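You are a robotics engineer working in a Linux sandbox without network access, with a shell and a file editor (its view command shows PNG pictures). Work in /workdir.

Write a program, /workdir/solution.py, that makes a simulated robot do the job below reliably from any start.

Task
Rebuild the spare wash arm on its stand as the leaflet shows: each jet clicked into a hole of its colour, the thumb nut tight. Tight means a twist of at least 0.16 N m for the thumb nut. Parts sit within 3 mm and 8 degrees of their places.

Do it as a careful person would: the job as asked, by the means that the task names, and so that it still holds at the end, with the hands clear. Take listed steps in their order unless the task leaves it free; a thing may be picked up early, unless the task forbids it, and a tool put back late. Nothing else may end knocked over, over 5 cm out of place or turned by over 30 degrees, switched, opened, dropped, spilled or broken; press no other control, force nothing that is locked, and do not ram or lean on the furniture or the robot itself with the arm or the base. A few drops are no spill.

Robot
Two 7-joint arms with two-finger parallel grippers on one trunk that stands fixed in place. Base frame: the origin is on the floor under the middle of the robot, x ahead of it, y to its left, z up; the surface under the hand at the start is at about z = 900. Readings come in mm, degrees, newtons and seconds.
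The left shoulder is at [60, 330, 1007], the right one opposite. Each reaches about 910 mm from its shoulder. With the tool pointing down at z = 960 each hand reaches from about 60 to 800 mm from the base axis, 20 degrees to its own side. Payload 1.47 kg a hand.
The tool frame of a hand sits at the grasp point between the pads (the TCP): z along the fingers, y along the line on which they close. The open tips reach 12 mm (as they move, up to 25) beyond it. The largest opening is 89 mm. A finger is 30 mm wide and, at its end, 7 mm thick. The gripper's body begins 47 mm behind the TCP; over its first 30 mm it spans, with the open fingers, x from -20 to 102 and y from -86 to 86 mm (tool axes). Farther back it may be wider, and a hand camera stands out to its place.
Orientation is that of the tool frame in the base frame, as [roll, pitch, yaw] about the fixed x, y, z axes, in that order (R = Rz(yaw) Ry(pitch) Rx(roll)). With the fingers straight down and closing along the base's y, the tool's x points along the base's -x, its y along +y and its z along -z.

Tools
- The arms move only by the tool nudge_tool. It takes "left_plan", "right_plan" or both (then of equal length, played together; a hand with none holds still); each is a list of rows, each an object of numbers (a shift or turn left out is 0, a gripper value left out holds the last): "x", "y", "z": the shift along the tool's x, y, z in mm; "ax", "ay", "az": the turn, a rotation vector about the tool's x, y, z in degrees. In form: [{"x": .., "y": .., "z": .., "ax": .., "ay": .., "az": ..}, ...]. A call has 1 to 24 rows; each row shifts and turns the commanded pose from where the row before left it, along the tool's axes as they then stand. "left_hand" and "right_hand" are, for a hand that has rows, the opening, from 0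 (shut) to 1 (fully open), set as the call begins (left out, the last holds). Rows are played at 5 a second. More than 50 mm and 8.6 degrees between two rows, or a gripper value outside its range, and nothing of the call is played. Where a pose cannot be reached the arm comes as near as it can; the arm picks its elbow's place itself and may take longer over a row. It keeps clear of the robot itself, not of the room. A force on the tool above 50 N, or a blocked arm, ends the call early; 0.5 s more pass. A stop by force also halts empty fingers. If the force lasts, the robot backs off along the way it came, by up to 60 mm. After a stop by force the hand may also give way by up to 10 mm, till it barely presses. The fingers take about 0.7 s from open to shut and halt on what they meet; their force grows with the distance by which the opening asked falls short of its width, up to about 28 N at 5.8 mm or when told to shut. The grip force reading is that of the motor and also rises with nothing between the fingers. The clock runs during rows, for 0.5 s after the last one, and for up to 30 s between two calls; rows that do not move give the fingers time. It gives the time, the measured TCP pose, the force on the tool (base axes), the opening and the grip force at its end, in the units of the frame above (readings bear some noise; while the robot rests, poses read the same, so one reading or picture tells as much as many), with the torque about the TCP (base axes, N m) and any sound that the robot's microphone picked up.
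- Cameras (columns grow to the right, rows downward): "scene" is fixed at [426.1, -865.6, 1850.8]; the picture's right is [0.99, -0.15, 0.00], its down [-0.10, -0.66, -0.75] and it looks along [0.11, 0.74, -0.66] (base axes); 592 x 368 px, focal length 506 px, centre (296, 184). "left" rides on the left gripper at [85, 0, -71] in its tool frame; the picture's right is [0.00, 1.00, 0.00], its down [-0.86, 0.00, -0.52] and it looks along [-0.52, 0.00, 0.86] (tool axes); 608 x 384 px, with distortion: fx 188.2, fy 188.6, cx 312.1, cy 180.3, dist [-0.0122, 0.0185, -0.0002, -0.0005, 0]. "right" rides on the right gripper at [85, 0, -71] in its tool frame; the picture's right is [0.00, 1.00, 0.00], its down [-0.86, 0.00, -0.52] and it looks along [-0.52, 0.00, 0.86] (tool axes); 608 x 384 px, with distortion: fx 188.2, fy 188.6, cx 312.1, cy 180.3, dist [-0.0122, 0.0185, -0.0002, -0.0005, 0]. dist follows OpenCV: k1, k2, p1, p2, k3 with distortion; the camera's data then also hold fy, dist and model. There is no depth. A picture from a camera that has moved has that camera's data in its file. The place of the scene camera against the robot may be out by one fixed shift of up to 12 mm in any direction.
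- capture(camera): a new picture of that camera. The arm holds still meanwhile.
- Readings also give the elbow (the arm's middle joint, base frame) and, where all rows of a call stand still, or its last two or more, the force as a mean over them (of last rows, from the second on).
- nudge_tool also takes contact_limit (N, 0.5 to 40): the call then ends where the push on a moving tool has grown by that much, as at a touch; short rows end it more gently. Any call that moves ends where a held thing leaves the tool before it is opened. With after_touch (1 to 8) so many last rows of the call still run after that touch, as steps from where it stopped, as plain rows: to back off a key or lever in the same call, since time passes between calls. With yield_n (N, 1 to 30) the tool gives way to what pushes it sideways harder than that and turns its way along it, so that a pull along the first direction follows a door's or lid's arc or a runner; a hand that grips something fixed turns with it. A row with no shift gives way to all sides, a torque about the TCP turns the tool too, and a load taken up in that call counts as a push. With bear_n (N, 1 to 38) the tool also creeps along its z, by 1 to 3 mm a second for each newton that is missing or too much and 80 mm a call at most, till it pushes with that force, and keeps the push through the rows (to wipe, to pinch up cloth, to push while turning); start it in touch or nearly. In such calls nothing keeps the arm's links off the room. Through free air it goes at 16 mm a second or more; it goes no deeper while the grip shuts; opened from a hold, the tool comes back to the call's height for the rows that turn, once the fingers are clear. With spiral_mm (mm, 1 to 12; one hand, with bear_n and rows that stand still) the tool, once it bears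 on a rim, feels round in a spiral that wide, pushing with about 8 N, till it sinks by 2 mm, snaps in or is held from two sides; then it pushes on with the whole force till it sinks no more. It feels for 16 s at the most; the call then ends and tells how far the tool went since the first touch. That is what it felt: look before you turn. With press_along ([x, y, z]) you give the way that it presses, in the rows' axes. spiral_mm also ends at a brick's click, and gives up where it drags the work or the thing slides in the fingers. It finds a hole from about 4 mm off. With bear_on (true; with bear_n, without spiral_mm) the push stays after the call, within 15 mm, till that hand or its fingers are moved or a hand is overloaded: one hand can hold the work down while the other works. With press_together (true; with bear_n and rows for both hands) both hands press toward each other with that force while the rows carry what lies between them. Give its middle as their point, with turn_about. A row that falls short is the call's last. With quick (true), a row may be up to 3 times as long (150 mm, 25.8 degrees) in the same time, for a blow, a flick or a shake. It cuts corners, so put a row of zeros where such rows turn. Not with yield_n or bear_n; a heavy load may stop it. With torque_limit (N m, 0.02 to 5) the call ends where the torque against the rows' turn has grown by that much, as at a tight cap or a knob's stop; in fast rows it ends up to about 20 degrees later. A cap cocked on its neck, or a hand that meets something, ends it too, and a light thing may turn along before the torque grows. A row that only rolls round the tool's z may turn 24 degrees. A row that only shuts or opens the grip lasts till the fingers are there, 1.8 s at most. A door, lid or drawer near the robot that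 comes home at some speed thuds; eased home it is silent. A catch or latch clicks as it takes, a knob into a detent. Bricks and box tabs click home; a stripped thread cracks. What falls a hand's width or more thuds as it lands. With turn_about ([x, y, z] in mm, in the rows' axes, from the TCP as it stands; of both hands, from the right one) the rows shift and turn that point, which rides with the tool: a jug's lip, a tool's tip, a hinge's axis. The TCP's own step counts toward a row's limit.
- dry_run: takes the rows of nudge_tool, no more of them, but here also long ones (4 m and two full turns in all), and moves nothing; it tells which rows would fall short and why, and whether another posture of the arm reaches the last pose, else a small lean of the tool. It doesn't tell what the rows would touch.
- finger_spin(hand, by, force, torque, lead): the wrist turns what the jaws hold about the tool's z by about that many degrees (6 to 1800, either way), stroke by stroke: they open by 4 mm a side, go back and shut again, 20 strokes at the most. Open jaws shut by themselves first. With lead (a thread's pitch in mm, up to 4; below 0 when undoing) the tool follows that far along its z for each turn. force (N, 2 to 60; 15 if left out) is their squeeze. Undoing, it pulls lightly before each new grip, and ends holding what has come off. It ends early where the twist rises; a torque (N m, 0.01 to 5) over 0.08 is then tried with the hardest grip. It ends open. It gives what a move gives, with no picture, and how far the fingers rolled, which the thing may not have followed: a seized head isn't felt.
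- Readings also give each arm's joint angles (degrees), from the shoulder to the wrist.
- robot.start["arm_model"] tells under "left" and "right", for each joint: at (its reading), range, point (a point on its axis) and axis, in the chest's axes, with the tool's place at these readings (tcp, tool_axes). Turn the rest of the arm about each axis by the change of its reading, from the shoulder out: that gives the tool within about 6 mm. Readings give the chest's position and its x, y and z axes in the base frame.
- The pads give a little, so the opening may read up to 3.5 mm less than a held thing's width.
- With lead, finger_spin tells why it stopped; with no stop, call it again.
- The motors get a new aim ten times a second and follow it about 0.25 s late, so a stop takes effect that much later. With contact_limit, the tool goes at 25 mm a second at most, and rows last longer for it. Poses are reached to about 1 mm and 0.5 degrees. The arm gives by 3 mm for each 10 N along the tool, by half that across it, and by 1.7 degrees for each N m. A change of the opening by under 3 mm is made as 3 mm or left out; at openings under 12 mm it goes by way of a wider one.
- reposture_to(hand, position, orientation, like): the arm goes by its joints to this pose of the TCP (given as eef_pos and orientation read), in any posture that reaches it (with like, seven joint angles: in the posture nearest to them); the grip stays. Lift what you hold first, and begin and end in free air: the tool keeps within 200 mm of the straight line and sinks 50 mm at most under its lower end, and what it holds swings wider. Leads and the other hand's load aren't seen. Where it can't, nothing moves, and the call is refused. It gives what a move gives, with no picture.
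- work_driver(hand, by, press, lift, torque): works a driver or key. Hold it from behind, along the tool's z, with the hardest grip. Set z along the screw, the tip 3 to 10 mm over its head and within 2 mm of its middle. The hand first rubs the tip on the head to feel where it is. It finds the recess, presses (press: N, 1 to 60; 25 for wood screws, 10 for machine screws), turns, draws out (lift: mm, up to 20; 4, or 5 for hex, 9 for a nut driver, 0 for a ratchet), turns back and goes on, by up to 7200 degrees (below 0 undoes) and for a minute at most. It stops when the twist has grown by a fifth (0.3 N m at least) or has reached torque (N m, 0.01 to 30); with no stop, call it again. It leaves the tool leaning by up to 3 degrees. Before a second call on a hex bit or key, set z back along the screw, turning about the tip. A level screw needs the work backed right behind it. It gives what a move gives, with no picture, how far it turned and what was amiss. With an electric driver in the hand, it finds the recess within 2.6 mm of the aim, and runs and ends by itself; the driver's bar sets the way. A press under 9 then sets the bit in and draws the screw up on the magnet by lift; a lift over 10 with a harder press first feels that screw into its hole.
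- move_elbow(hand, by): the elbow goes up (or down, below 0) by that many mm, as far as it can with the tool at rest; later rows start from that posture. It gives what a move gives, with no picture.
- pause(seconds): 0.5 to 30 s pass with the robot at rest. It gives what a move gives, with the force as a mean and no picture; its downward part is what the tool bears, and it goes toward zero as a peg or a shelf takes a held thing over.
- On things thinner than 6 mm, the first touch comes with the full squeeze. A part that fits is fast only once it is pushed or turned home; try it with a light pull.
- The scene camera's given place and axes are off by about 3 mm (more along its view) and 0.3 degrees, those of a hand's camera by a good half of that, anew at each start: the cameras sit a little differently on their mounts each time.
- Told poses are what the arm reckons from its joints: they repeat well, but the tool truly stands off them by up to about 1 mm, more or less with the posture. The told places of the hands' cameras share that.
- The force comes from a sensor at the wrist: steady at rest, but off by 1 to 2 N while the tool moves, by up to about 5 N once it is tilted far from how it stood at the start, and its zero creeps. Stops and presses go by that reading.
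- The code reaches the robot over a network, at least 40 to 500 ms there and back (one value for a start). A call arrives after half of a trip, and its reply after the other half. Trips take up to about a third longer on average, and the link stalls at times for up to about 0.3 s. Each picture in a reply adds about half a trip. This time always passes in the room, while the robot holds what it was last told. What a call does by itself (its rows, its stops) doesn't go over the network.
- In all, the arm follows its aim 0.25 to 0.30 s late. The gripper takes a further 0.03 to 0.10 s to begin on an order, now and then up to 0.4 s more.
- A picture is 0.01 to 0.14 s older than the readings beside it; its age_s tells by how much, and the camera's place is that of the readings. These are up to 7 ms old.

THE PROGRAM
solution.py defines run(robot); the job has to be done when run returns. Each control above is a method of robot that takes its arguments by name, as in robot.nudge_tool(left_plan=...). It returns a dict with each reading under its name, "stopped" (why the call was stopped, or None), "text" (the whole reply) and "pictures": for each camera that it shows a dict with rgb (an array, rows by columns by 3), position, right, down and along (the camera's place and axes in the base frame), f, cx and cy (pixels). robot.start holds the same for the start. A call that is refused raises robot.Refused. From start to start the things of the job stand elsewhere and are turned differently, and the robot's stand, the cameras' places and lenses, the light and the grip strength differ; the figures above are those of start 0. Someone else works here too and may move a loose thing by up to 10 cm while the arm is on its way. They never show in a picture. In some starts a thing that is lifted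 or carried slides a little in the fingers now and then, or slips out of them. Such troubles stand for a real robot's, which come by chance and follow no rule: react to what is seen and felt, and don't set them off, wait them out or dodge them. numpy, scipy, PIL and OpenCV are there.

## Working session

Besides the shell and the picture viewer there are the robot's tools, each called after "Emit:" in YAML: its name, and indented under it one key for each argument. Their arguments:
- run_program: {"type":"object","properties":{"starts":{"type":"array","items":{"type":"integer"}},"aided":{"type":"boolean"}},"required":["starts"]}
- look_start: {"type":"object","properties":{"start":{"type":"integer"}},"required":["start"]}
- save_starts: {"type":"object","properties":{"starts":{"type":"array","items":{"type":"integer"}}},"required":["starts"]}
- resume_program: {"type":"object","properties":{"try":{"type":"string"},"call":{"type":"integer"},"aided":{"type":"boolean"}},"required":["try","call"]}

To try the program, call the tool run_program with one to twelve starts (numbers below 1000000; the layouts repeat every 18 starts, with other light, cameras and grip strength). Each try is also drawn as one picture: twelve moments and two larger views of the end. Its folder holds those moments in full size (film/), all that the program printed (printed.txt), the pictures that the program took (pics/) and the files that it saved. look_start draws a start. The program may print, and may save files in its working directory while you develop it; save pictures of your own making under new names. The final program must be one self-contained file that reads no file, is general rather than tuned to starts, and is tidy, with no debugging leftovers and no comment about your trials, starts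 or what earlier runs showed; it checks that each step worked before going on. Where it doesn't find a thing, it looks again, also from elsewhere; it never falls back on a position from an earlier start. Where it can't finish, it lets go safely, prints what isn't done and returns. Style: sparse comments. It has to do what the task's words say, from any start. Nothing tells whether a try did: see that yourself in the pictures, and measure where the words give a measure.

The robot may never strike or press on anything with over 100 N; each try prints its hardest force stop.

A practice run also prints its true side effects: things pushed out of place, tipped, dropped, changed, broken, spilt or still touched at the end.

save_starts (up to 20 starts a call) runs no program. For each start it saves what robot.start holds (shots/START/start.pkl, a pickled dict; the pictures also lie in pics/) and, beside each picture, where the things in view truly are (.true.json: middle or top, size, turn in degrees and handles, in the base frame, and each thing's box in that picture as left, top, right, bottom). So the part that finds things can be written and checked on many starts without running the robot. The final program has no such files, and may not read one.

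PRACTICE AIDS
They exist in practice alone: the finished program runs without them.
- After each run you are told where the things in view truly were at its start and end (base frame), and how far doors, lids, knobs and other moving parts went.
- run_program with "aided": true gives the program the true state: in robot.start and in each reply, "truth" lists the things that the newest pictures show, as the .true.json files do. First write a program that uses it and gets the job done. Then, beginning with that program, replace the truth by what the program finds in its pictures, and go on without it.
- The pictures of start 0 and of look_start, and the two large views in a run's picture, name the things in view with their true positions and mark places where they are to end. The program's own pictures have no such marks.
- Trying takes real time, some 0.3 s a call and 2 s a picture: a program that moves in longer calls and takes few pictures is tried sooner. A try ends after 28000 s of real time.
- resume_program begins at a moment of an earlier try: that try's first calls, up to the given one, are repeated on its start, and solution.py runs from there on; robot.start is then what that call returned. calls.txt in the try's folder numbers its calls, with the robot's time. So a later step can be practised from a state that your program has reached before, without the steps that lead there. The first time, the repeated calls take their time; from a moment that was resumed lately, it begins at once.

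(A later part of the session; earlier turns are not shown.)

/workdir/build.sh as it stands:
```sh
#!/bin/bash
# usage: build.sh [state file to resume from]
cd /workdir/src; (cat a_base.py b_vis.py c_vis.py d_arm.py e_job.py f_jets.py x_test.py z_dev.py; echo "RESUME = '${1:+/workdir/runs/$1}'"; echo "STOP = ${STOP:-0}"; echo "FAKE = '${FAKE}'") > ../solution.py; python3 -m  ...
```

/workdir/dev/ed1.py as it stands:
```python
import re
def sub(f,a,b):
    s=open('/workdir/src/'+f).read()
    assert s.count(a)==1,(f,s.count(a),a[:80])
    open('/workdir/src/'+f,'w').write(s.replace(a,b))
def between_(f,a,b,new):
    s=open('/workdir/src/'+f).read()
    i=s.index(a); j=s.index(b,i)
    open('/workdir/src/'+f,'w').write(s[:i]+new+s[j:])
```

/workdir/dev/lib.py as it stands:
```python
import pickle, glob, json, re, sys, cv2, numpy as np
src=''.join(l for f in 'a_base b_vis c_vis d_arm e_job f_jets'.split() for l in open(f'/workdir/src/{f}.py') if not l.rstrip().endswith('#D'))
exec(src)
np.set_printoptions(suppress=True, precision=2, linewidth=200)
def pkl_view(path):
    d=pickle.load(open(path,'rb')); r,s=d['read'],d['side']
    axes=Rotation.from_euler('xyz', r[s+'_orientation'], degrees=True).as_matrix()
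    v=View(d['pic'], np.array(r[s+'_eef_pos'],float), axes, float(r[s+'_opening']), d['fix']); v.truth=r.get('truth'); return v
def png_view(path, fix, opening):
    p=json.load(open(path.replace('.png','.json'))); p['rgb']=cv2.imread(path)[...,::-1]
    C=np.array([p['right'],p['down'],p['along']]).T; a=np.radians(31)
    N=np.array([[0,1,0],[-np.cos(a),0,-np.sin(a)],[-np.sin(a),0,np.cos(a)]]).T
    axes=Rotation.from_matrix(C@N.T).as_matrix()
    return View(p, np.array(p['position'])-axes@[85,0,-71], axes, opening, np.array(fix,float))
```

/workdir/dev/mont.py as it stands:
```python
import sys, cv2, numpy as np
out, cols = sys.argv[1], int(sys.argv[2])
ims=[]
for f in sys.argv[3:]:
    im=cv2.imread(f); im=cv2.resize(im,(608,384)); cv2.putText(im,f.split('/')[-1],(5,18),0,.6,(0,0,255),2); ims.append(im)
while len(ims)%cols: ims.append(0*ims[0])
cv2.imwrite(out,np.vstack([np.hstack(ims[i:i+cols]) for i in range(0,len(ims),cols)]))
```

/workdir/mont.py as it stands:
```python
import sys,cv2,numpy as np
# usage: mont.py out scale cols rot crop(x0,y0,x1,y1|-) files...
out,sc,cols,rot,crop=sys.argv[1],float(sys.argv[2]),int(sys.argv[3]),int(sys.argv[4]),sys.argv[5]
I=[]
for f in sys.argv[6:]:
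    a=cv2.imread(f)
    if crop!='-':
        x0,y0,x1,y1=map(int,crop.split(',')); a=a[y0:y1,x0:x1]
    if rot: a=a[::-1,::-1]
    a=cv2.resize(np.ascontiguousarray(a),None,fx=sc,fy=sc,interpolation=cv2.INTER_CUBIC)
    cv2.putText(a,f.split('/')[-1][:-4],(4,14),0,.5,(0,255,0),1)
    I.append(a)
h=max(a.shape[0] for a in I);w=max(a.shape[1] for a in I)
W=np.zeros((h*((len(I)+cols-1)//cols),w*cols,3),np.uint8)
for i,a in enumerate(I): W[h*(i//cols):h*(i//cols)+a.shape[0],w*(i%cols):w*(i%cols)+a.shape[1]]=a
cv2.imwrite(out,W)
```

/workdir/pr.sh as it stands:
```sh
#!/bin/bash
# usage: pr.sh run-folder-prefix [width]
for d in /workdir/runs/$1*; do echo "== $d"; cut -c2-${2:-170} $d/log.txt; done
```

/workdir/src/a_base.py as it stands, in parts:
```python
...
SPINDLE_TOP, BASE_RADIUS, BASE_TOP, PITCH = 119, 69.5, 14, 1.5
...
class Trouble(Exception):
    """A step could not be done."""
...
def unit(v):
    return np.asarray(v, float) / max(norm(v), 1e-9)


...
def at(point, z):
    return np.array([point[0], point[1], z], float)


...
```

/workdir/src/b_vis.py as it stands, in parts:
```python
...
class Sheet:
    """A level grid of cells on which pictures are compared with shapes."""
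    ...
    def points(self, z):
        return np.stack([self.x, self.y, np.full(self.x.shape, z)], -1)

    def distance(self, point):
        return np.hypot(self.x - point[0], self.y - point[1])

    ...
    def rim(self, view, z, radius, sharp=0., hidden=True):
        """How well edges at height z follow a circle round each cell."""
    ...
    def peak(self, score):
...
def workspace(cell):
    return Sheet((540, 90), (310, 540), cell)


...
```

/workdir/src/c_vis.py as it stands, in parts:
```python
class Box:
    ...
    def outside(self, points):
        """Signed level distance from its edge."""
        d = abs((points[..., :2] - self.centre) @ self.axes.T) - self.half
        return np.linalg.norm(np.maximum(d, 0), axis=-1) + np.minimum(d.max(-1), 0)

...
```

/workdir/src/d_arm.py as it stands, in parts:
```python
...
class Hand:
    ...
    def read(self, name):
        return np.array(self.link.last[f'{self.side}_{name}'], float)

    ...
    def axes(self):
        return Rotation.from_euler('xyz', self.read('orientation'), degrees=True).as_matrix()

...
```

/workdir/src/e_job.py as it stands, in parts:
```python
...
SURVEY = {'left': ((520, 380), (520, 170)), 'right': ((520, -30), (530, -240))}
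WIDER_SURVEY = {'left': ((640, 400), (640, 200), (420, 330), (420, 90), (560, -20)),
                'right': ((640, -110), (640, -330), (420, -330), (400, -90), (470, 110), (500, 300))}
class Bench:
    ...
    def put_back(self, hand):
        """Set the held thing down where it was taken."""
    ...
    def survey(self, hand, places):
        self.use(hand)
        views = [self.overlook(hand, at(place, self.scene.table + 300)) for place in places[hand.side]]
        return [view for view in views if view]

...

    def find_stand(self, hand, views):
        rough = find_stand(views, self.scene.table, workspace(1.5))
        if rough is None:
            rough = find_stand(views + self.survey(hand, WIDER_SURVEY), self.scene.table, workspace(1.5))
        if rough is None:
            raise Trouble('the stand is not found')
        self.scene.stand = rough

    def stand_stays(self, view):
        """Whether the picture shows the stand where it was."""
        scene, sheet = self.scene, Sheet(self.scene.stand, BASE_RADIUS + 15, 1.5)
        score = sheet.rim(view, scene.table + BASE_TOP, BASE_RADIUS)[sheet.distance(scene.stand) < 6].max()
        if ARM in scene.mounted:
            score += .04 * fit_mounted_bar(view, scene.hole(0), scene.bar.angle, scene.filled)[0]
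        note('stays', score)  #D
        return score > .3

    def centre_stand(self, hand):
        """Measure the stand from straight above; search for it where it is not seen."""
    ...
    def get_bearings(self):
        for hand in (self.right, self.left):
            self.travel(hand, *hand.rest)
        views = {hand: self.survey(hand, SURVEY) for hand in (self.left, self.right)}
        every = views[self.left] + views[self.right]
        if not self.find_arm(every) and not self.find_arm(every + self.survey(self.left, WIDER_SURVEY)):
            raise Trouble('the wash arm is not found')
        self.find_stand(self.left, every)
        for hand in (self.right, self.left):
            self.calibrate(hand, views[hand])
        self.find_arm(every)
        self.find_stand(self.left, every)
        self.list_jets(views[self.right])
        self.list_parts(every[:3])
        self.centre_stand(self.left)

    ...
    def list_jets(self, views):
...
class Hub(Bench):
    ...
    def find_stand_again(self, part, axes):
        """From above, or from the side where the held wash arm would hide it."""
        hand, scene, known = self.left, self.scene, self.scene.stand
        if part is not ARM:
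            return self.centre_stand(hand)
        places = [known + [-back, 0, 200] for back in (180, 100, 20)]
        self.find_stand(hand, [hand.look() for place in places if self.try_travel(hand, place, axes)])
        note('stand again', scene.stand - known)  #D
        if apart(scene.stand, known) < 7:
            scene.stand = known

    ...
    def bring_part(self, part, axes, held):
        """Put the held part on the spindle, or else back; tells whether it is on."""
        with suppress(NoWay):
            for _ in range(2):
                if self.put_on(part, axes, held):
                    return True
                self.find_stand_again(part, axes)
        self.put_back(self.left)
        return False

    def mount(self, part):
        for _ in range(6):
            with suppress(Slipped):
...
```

View /workdir/runs/030_start200/film.png

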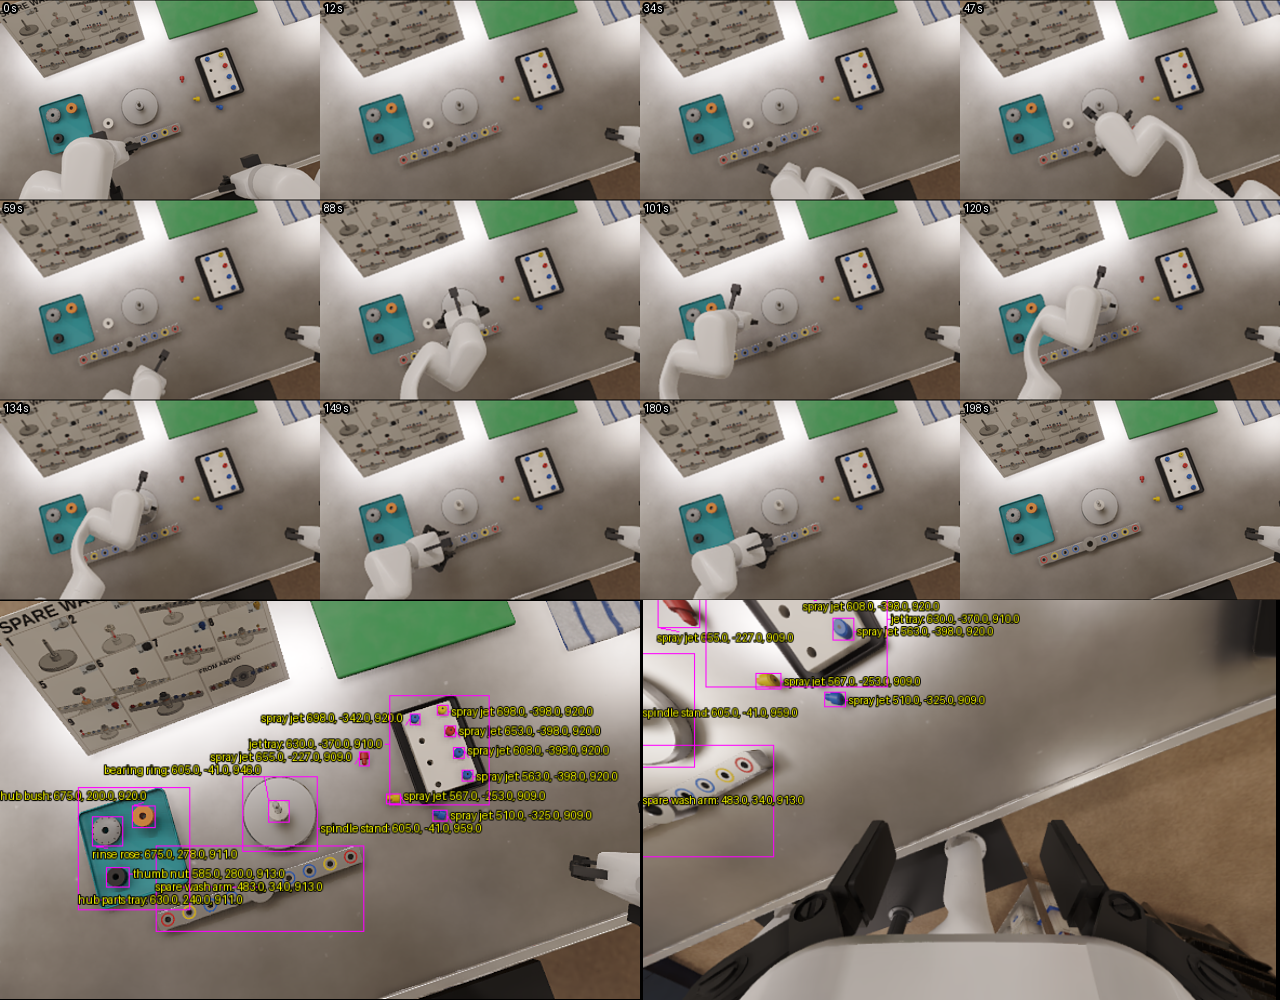

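```bash
cd /workdir && ls runs/030_start200 runs/030_start200/pics | head -70; sed -n 85,135p runs/030_start200/calls.txt | awk '{printf "%s %s %s; ", $1,$2,$4}'
```

```text
runs/030_start200:
calls.txt
film
film.png
pics
printed.txt
solution.py

runs/030_start200/pics:
000_left.json
000_left.png
000_right.json
000_right.png
000_scene.json
000_scene.png
009_left.json
009_left.png
013_left.json
013_left.png
018_right.json
018_right.png
021_right.json
021_right.png
029_right.json
029_right.png
033_right.json
033_right.png
037_right.json
037_right.png
046_left.json
046_left.png
050_left.json
050_left.png
053_left.json
053_left.png
057_left.json
057_left.png
061_left.json
061_left.png
071_left.json
071_left.png
120_left.json
120_left.png
128_left.json
128_left.png
131_left.json
131_left.png
134_left.json
134_left.png
137_left.json
137_left.png
153_left.json
153_left.png
157_left.json
157_left.png
85 135.0 nudge_tool; 86 135.8 nudge_tool; 87 136.8 nudge_tool; 88 138.6 nudge_tool; 89 139.3 nudge_tool; 90 140.7 nudge_tool; 91 141.5 nudge_tool; 92 142.3 nudge_tool; 93 143.1 nudge_tool; 94 144.0 nudge_tool; 95 145.4 nudge_tool; 96 146.9 nudge_tool; 97 149.3 nudge_tool; 98 150.3 pause; 99 150.4 capture; 100 151.8 nudge_tool; 101 153.6 nudge_tool; 102 155.4 nudge_tool; 103 156.5 nudge_tool; 104 157.7 nudge_tool; 105 158.8 pause; 106 158.9 capture; 107 160.1 nudge_tool; 108 161.2 pause; 109 161.3 capture; 110 162.4 nudge_tool; 111 163.5 pause; 112 163.6 capture; 113 164.6 nudge_tool; 114 165.7 pause; 115 165.8 capture; 116 169.4 nudge_tool; 117 170.9 reposture_to; 118 173.5 nudge_tool; 119 174.3 nudge_tool; 120 175.1 nudge_tool; 121 175.9 nudge_tool; 122 176.8 nudge_tool; 123 177.6 nudge_tool; 124 180.1 nudge_tool; 125 181.5 nudge_tool; 126 182.9 nudge_tool; 127 185.9 nudge_tool; 128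 187.0 pause; 129 187.1 capture; 130 189.6 nudge_tool; 131 190.6 pause; 132 190.7 capture; 133 195.3 nudge_tool; 134 196.3 reposture_to; 135 198.3 nudge_tool; 
```

```bash
cd /workdir && STOP=2 ./build.sh && python3 dev/mont.py /tmp/m.png 2 runs/030_start200/pics/{120,128,131,134}_left.png
```

```text
2228 ../solution.py
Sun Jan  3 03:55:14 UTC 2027
```

Emit:
run_program:
  starts: [200]
  aided: true

```text
start 200: the program ran to its end; ended at 178 s after 115 calls; force stops 0; side effects: none; picture: runs/031_start200/film.png
truly, at the start (base frame, mm): spindle stand middle [605.0, -41.0, 959.0], turned -97.0 degrees; bearing ring middle [582.0, 91.0, 906.0], turned 179.0 degrees; spare wash arm middle [482.0, 36.0, 913.0], turned -89.0 degrees; hub bush middle [675.0, 200.0, 920.0], turned -90.0 degrees; rinse rose middle [675.0, 278.0, 911.0], turned -90.0 degrees; thumb nut middle [585.0, 280.0, 913.0], turned -90.0 degrees; spray jet middle [608.0, -398.0, 920.0], turned -90.0 degrees; spray jet middle [510.0, -325.0, 909.0], turned 55.0 degrees; spray jet middle [567.0, -253.0, 909.0], turned 73.0 degrees; spray jet middle [653.0, -398.0, 920.0], turned -90.0 degrees; spray jet middle [698.0, -342.0, 920.0], turned -90.0 degrees; spray jet middle [563.0, -398.0, 920.0], turned -90.0 degrees; spray jet middle [698.0, -398.0, 920.0], turned -90.0 degrees; spray jet middle [655.0, -227.0, 909.0], turned 166.0 degrees; hub parts tray middle [630.0, 240.0, 911.0], turned -90.0 degrees; label drawer middle [351.0, -150.0, 771.0], slid to 0.0 (shut 0.0, open 240.0)
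truly, at the end (base frame, mm): spindle stand middle [605.0, -41.0, 959.0], turned -97.0 degrees; bearing ring middle [605.0, -41.0, 946.0], turned 169.0 degrees; spare wash arm middle [605.0, -40.0, 965.0], turned -110.0 degrees; hub bush middle [675.0, 200.0, 920.0], turned -90.0 degrees; rinse rose middle [675.0, 278.0, 911.0], turned -90.0 degrees; thumb nut middle [585.0, 280.0, 913.0], turned -90.0 degrees; spray jet middle [608.0, -398.0, 920.0], turned -90.0 degrees; spray jet middle [510.0, -325.0, 909.0], turned 55.0 degrees; spray jet middle [567.0, -253.0, 909.0], turned 73.0 degrees; spray jet middle [653.0, -398.0, 920.0], turned -90.0 degrees; spray jet middle [698.0, -342.0, 920.0], turned -90.0 degrees; spray jet middle [563.0, -398.0, 920.0], turned -90.0 degrees; spray jet middle [698.0, -398.0, 920.0], turned -90.0 degrees; spray jet middle [655.0, -227.0, 909.0], turned 166.0 degrees; jet tray middle [630.0, -370.0, 910.0], turned -90.0 degrees; hub parts tray middle [630.0, 240.0, 911.0], turned -90.0 degrees
truly, parts that move: label drawer slides from 0 (shut) to 240 (open) mm: 0 at the start, 0 to 0 on the way, 0 at the end
#115 t178 END
```

View /tmp/m.png

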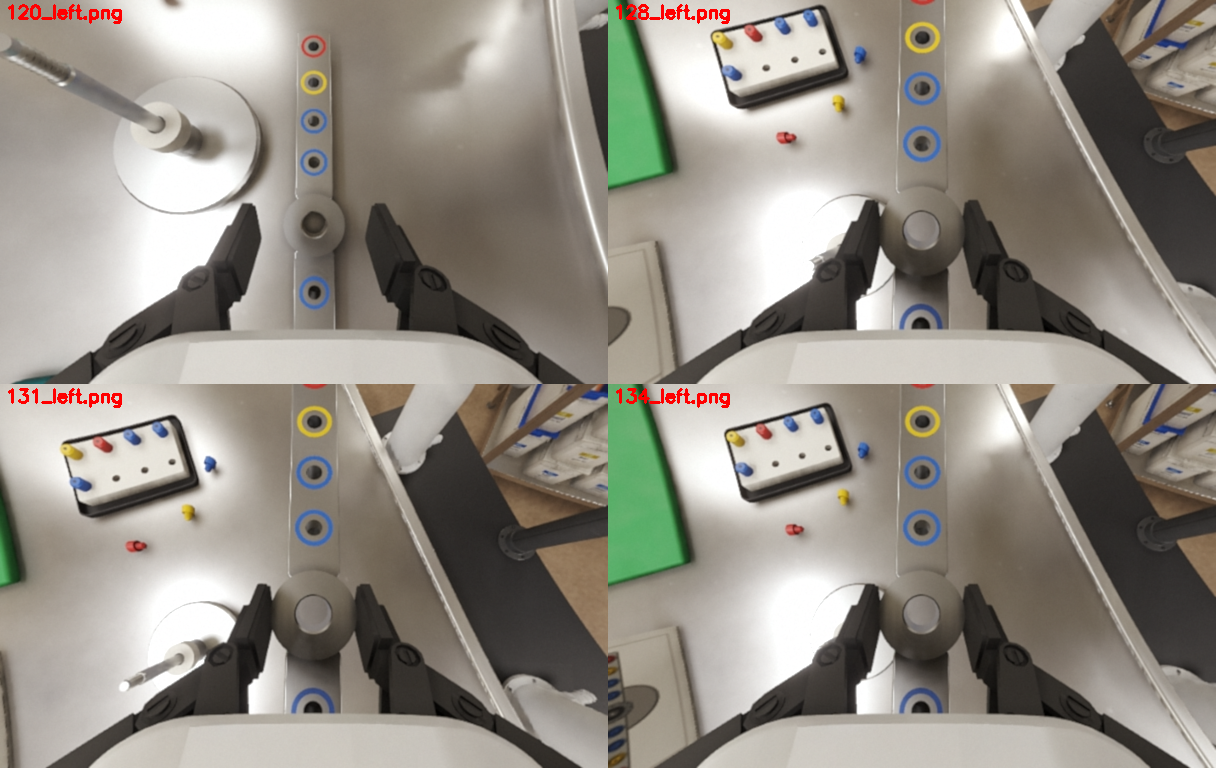

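```bash
cd /workdir && ./pr.sh 031_start200 200 | tail -32; sed -n '/^def find_stand/,/^def find_parts_tray/p' src/b_vis.py src/c_vis.py | head -90; sed -n '/^class Sheet/,/^def /p' src/b_vis.py
```

```text
== /workdir/runs/031_start200
29 t53 fix right 900.0 [ 0.9 -0.6 -1.7 0. -0.1 -0.1]
42 t77 fix left 899.9 [ 0.2 1.3 4.9 -0.1 -0. -0. ]
42 t77 jets [bL bR bR bR yL yR rL rR]
42 t77    err hub bush [1.3 1.4]
42 t77    err thumb nut [0.1 2. ]
42 t77    err rinse rose [1.2 2.2]
42 t77    err bearing ring [-0.3 1.2]
45 t88 stays 0.73
45 t88    err stand [-0.2 0.9]
45 t88 plan bearing ring -24.5 10 -34.18
49 t92    err bearing ring [ 0.4 -0. ]
58 t103 stays 0.47
58 t103 in hand bearing ring [0.1 0.2 0. ]
58 t103    err bearing ring [ 0.1 -0. ] dz 0.1 tilt 0
64 t112 lowered bearing ring False 50.79 [-0.5 -0.6 -0.3]
69 t117 spindle [ 1. -0.2 0.4] [0. 0. 0.1]
73 t121 spindle [ 0. -0.4 0.1] [ 0.4 0.7 -0.2]
76 t125 plan wash arm -89.38 40 -110.0
79 t129    err spare wash [0.4 0.2]
86 t138 stays 0.32
86 t138 in hand wash arm [-0.1 0.  0. ]
86 t138    err spare wash [0.2 0.7] dz 0.6 tilt 0
94 t150 lowered wash arm True 52.0 [-0.1 -1.4 -1.3]
99 t157 spindle [-1.2 -4. -0.1] [ 2.  5. -0.5]
109 t168 spindle [-5.6 1.5 0. ] [ 3.4 -1.6 0.1]
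115 t178 END
def find_stand(views, table, sheet):
    total = sum(np.maximum(sheet.rim(view, table + BASE_TOP, BASE_RADIUS), 0) ** 2 for view in views)
    centre, score = sheet.peak(total)
    return at(centre, table) if score > .1 else None


def centre_stand(view, guess):
    """The base's chamfer is a thin dark circle when seen from straight above."""
    spokes, radii = circle(120), np.arange(BASE_RADIUS - 9, BASE_RADIUS + 9, .2)
    origin = guess + BASE_TOP * UP
    points = origin + spokes[:, None] * radii[:, None]
    profile = cv2.blur(view.sample(view.tint('light'), points), (1, 3))
    width = view.grain(origin) / .2
    dark = cv2.GaussianBlur(profile, (0, 1), 1.6 * width) - cv2.GaussianBlur(profile, (0, 1), .5 * width)
    good = (dark.max(1) > 1.5) & (view.sample(view.free, points).min(1) > .99)
    if good.sum() < 50:
        return None
    edge = points[good, dark.argmax(1)[good], :2]

    def errors(p):
        return np.linalg.norm(edge - p[:2], axis=1) - p[2]

    fit = least_squares(errors, [*guess[:2], BASE_RADIUS], loss='soft_l1')
    fit = least_squares(errors, fit.x, loss='cauchy', f_scale=.4)
    if (abs(fit.fun) < .8).sum() >= 45 and abs(fit.x[2] - BASE_RADIUS) < 2.5:
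        return at(fit.x, guess[2])


class Box:
    """A level rectangle."""

    def __init__(self, centre, angle, half):
        self.centre, self.angle, self.half = np.array(centre[:2], float), angle, np.array(half, float)
        self.axes = np.array([heading(angle)[:2], heading(angle + 90)[:2]])

    def outside(self, points):
        """Signed level distance from its edge."""
        d = abs((points[..., :2] - self.centre) @ self.axes.T) - self.half
        return np.linalg.norm(np.maximum(d, 0), axis=-1) + np.minimum(d.max(-1), 0)

    def point(self, local, z):
        flat = self.centre + np.asarray(local, float) @ self.axes
        return np.concatenate([flat, np.full(flat.shape[:-1] + (1,), z)], -1)


def part_colour(view, sheet, part, z):
    """How well the colour round each cell suits the part's top, from 0 to 1."""
    image = view.sample(view.rgb, sheet.points(z))
    mean = sheet.mean(image, part.bore + 3, part.radius - 3)
    r, g, b = cv2.split(mean)
    high = mean.max(2) + 1
    if part is BUSH:
        return np.clip(np.minimum(r - g, g - b) / high / .08 - .3, 0, 1)
    shade = high / np.median(view.tint('light')[view.free > 0])
    grey = np.clip((.4 - (high - mean.min(2)) / (high + 30)) / .15, 0, 1)
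    if part is NUT:
        return grey * np.clip((.8 - shade) / .15, 0, 1)
    return grey * np.clip((shade - (.7 if part is RING else .4)) / .15, 0, 1)


def part_match(view, sheet, part, top, sharp=0., hidden=True):
    outer = sheet.rim(view, top - (4 if part is ROSE else 0), part.radius, sharp, hidden)
    bore = sheet.rim(view, top, part.bore, sharp, hidden)
    return np.sqrt(np.maximum(outer, 0) * np.maximum(bore, 0))


def find_part(views, part, table, sheet, allowed):
    top = table + 2 + part.height
    total = sum((part_match(view, sheet, part, top) * part_colour(view, sheet, part, top)) ** 2 for view in views)
    centre, score = sheet.peak(total * allowed)
    return centre if score > .15 else None


def centre_part(view, part, top, play, hidden=True):
    """Centre of the part's top face near that point, or None."""
    sheet = Sheet(top, play + part.radius + 4, .4)
    near = sheet.distance(top) < play
    good = part_match(view, sheet, part, top[2], 0, hidden) * part_colour(view, sheet, part, top[2]) * near
    rough, score = sheet.peak(good)
    if score < .35:
        return None
    sharp = part_match(view, sheet, part, top[2], .3, hidden)
    return at(sheet.peak(sharp * (sheet.distance(rough) < 2.5))[0], top[2])


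def held_part(view, part, top):
    """Top of a part in the fingers; its size in the picture tells whether it has slid up or down."""
    level = centre_part(view, part, top, 4, hidden=False)
    if level is not None and apart(level, top) < 1.2:
        return level
class Sheet:
    """A level grid of cells on which pictures are compared with shapes."""

    def __init__(self, centre, half, cell):
        self.cell = cell
        counts = np.ceil(np.broadcast_to(half, 2) / cell).astype(int)
        self.x, self.y = np.meshgrid(*[c + cell * np.arange(-n, n + 1) for c, n in zip(centre, counts)],
                                     indexing='ij')

    def points(self, z):
        return np.stack([self.x, self.y, np.full(self.x.shape, z)], -1)

    def distance(self, point):
        return np.hypot(self.x - point[0], self.y - point[1])

    def kernel(self, half):
        k = Sheet((0, 0), half, self.cell)
        return k.x, k.y, np.hypot(k.x, k.y)

    def mean(self, image, inner, outer):
        r = self.kernel(outer + self.cell)[2]
        band = np.clip(np.minimum(r - inner, outer - r) / self.cell + .5, 0, 1)
        return cv2.filter2D(image, -1, band / band.sum())

    def rim(self, view, z, radius, sharp=0., hidden=True):
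        """How well edges at height z follow a circle round each cell."""
        points = self.points(z)
        image = view.sample(view.rgb, points)
        grain = max(self.cell, view.grain(points[len(points) // 2, points.shape[1] // 2]) * .7)
        image = cv2.GaussianBlur(image, (0, 0), .5 * grain / self.cell)
        gx, gy = (cv2.Sobel(image, -1, *d) * grain / self.cell / 8 for d in ((0, 1), (1, 0)))
        power = (gx * gx + gy * gy).mean(2) + 3
        weight = (power / 100) ** sharp / power
        if hidden:
            weight *= view.sample(view.free, points) > .99
        x, y, r = self.kernel(radius + 2 * grain)
        band = np.exp(-((r - radius) / (.7 * grain)) ** 2)
        band /= band.sum() * np.maximum(r, 1e-6) ** 2
        return (cv2.filter2D((gx * gx - gy * gy).mean(2) * weight, -1, band * (x * x - y * y))
                + cv2.filter2D((gx * gy).mean(2) * weight, -1, band * 4 * x * y))

    def peak(self, score):
        i, j = np.unravel_index(np.argmax(score), score.shape)
        point = np.array([self.x[i, j], self.y[i, j]])
        for k, line in enumerate((score[max(i - 1, 0):i + 2, j], score[i, max(j - 1, 0):j + 2])):
            if len(line) == 3 and line[0] + line[2] < 2 * line[1]:
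                point[k] += self.cell * (line[0] - line[2]) / (2 * (line[0] + line[2] - 2 * line[1]))
        return point, float(score[i, j])


def workspace(cell):
```

```bash
cd /workdir && cat > dev/s200.py <<'E'
exec(open('/workdir/dev/lib.py').read())
P='/workdir/runs/030_start200/pics/%03d_left.png'
fix=[.2,1.3,4.9,-.1,0,0]
stand=np.array([605,-41,900.])
def stays(view,stand):
    sheet=Sheet(stand, BASE_RADIUS + 15, 1.5)
    return sheet.rim(view, 900 + BASE_TOP, BASE_RADIUS)[sheet.distance(stand) < 6].max()
vs=[]
for n in (120,128,131,134,137):
    v=png_view(P%n,fix,52 if n>120 else 68); vs.append(v)
    print(n, v.tcp, round(stays(v,stand),2), find_stand([v],900,workspace(1.5)))
sheet=workspace(1.5)
total = sum(np.maximum(sheet.rim(view, 914, BASE_RADIUS), 0) ** 2 for view in vs[2:5])
print(sheet.peak(total), total[sheet.distance(stand)<6].max())
E
python3 dev/s200.py; python3 dev/mont.py /tmp/m.png 2 runs/030_start200/pics/{137,153,157}_left.png; grep -h -B3 'in hand wash arm' runs/02[0-8]*/log.txt | grep stays | awk '{print $4}' | sort -n | tr '\n' ' '
```

```text
120 [483.5   42.76 985.5 ] 0.75 [606.47 -42.92 900.  ]
128 [ 508.13  -34.34 1082.22] 0.32 [ 655.38 -364.56  900.  ]
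131 [ 425.76  -40.45 1100.5 ] 0.28 [ 611.4  -366.25  900.  ]
134 [ 505.43  -41.03 1101.23] 0.31 [ 655.3  -366.49  900.  ]
137 [ 586.16  -40.56 1101.73] 0.18 [ 602.82 -368.84  900.  ]
(array([ 655.56, -365.97]), 0.5370630621910095) 0.15827782
0.01 0.03 0.08 0.11 0.14 0.18 0.3 0.38 0.41 0.42 0.43 0.45 0.48 0.48 0.52 0.52 0.53 0.53 0.53 0.53 0.53 0.55 0.57 0.57 0.57 0.58 0.59 0.61 0.61 0.61 
```

View /tmp/m.png

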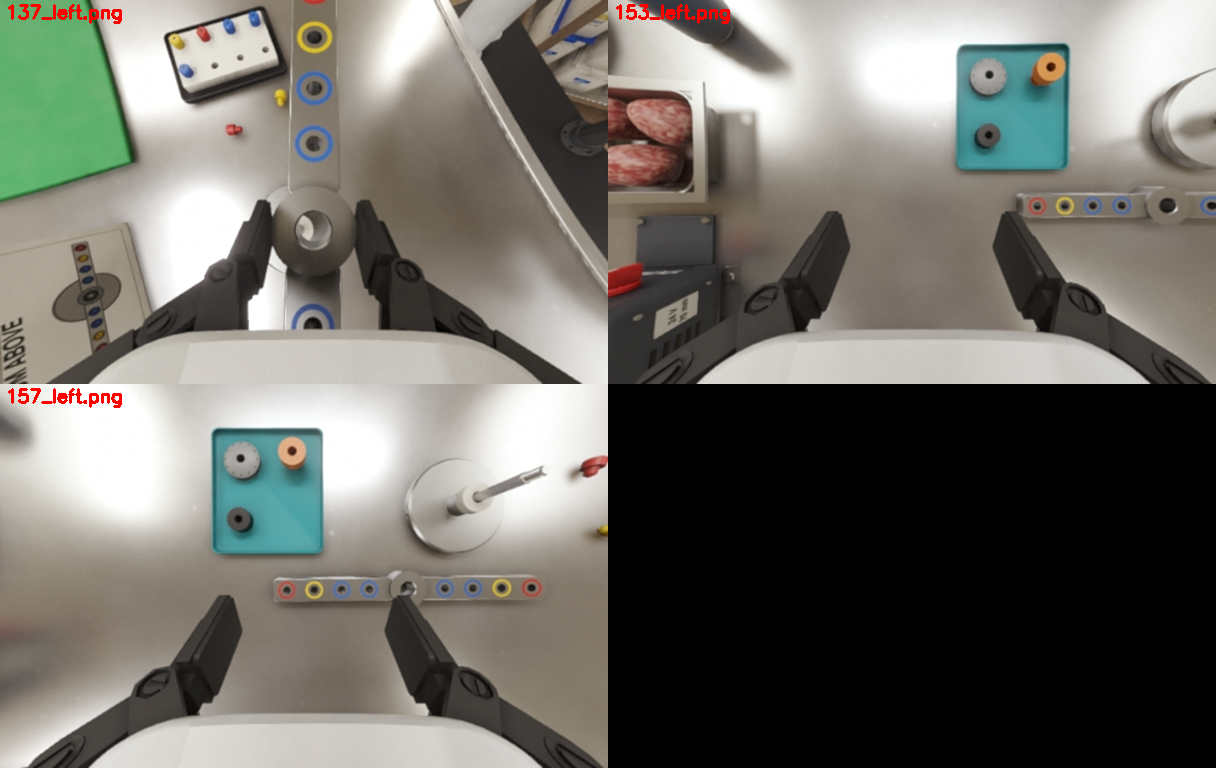

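```bash
cd /workdir && cat > /tmp/e.py <<'E'
exec(open('/workdir/dev/ed1.py').read())
import glob
f=[x.split('/')[-1] for x in glob.glob('/workdir/src/[bc]_vis.py') if 'def find_stand' in open(x).read()][0]
sub(f, '''def find_stand(views, table, sheet):
''', '''def find_stand(views, table, sheet, odds):
''')
sub(f, '''    centre, score = sheet.peak(total)
    return at(centre, table) if score > .1 else None
''', '''    centre, score = sheet.peak(total * odds)
    return at(centre, table) if score > .1 else None
''')
between_('e_job.py', "    def find_stand(self, hand, views):", "    def stand_stays", '''    def find_stand(self, hand, views):
        """Rather near its last place, and not on the jet tray, whose sides pass for its rim."""
        scene, sheet, odds = self.scene, workspace(1.5), 1
        if scene.block is not None:
            odds = np.where(sheet.distance(scene.stand) < 115, 1, .5) * (scene.block.outside(sheet.points(0)) > 40)
        rough = find_stand(views, scene.table, sheet, odds)
        if rough is None:
            rough = find_stand(views + self.survey(hand, WIDER_SURVEY), scene.table, sheet, odds)
        if rough is None:
            raise Trouble('the stand is not found')
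        scene.stand = rough

''')
sub('e_job.py', '''        self.find_stand(self.left, every)
        self.list_jets(views[self.right])
''', '''        self.list_jets(views[self.right])
        self.find_stand(self.left, every)
''')
sub('e_job.py', '''        places = [known + [-back, 0, 200] for back in (180, 100, 20)]
''', '''        behind = -unit(at(axes[:, 0], 0))
        places = [known + [-back, 0, 180] + far * behind for back, far in ((170, 0), (170, 110), (80, 130))]
''')
sub('e_job.py', '''        self.put_back(self.left)
        return False
''', '''        self.put_back(self.left)
        self.find_stand(self.left, self.survey(self.left, SURVEY))
        self.centre_stand(self.left)
        return False
''')
E
python3 /tmp/e.py; sed -n '/^def workspace/,/^def /p' src/b_vis.py; sed -n '/def find_stand_again/,/def put_on/p' src/e_job.py; grep -n "scene.bar = Box((-999" src/e_job.py; sed -n '/    def put_back/,/def park/p' src/e_job.py
```

```text
def workspace(cell):
    return Sheet((540, 90), (310, 540), cell)


def colour_ring(view, point, colour, play):
    def find_stand_again(self, part, axes):
        """From above, or from the side where the held wash arm would hide it."""
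        hand, scene, known = self.left, self.scene, self.scene.stand
        if part is not ARM:
            return self.centre_stand(hand)
        behind = -unit(at(axes[:, 0], 0))
        places = [known + [-back, 0, 180] + far * behind for back, far in ((170, 0), (170, 110), (80, 130))]
        self.find_stand(hand, [hand.look() for place in places if self.try_travel(hand, place, axes)])
        note('stand again', scene.stand - known)  #D
        if apart(scene.stand, known) < 7:
            scene.stand = known

    def put_on(self, part, axes, held):
443:            scene.bar = Box((-999, 0), 0, BAR_HALF)
    def put_back(self, hand):
        """Set the held thing down where it was taken."""
        point, axes = hand.origin
        self.travel(hand, point + 40 * UP, axes)
        hand.settle(point + 36 * UP, axes, contact_limit=4)
        hand.feel(at(point, self.scene.table + 10), axes)
        hand.grip(hand.opening + 14)
        hand.rise(point[2] + 40)

    def park(self, hand):
```

```bash
cd /workdir && STOP=2 FAKE='wash arm' ./build.sh
```

```text
2235 ../solution.py
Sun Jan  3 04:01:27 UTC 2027
```

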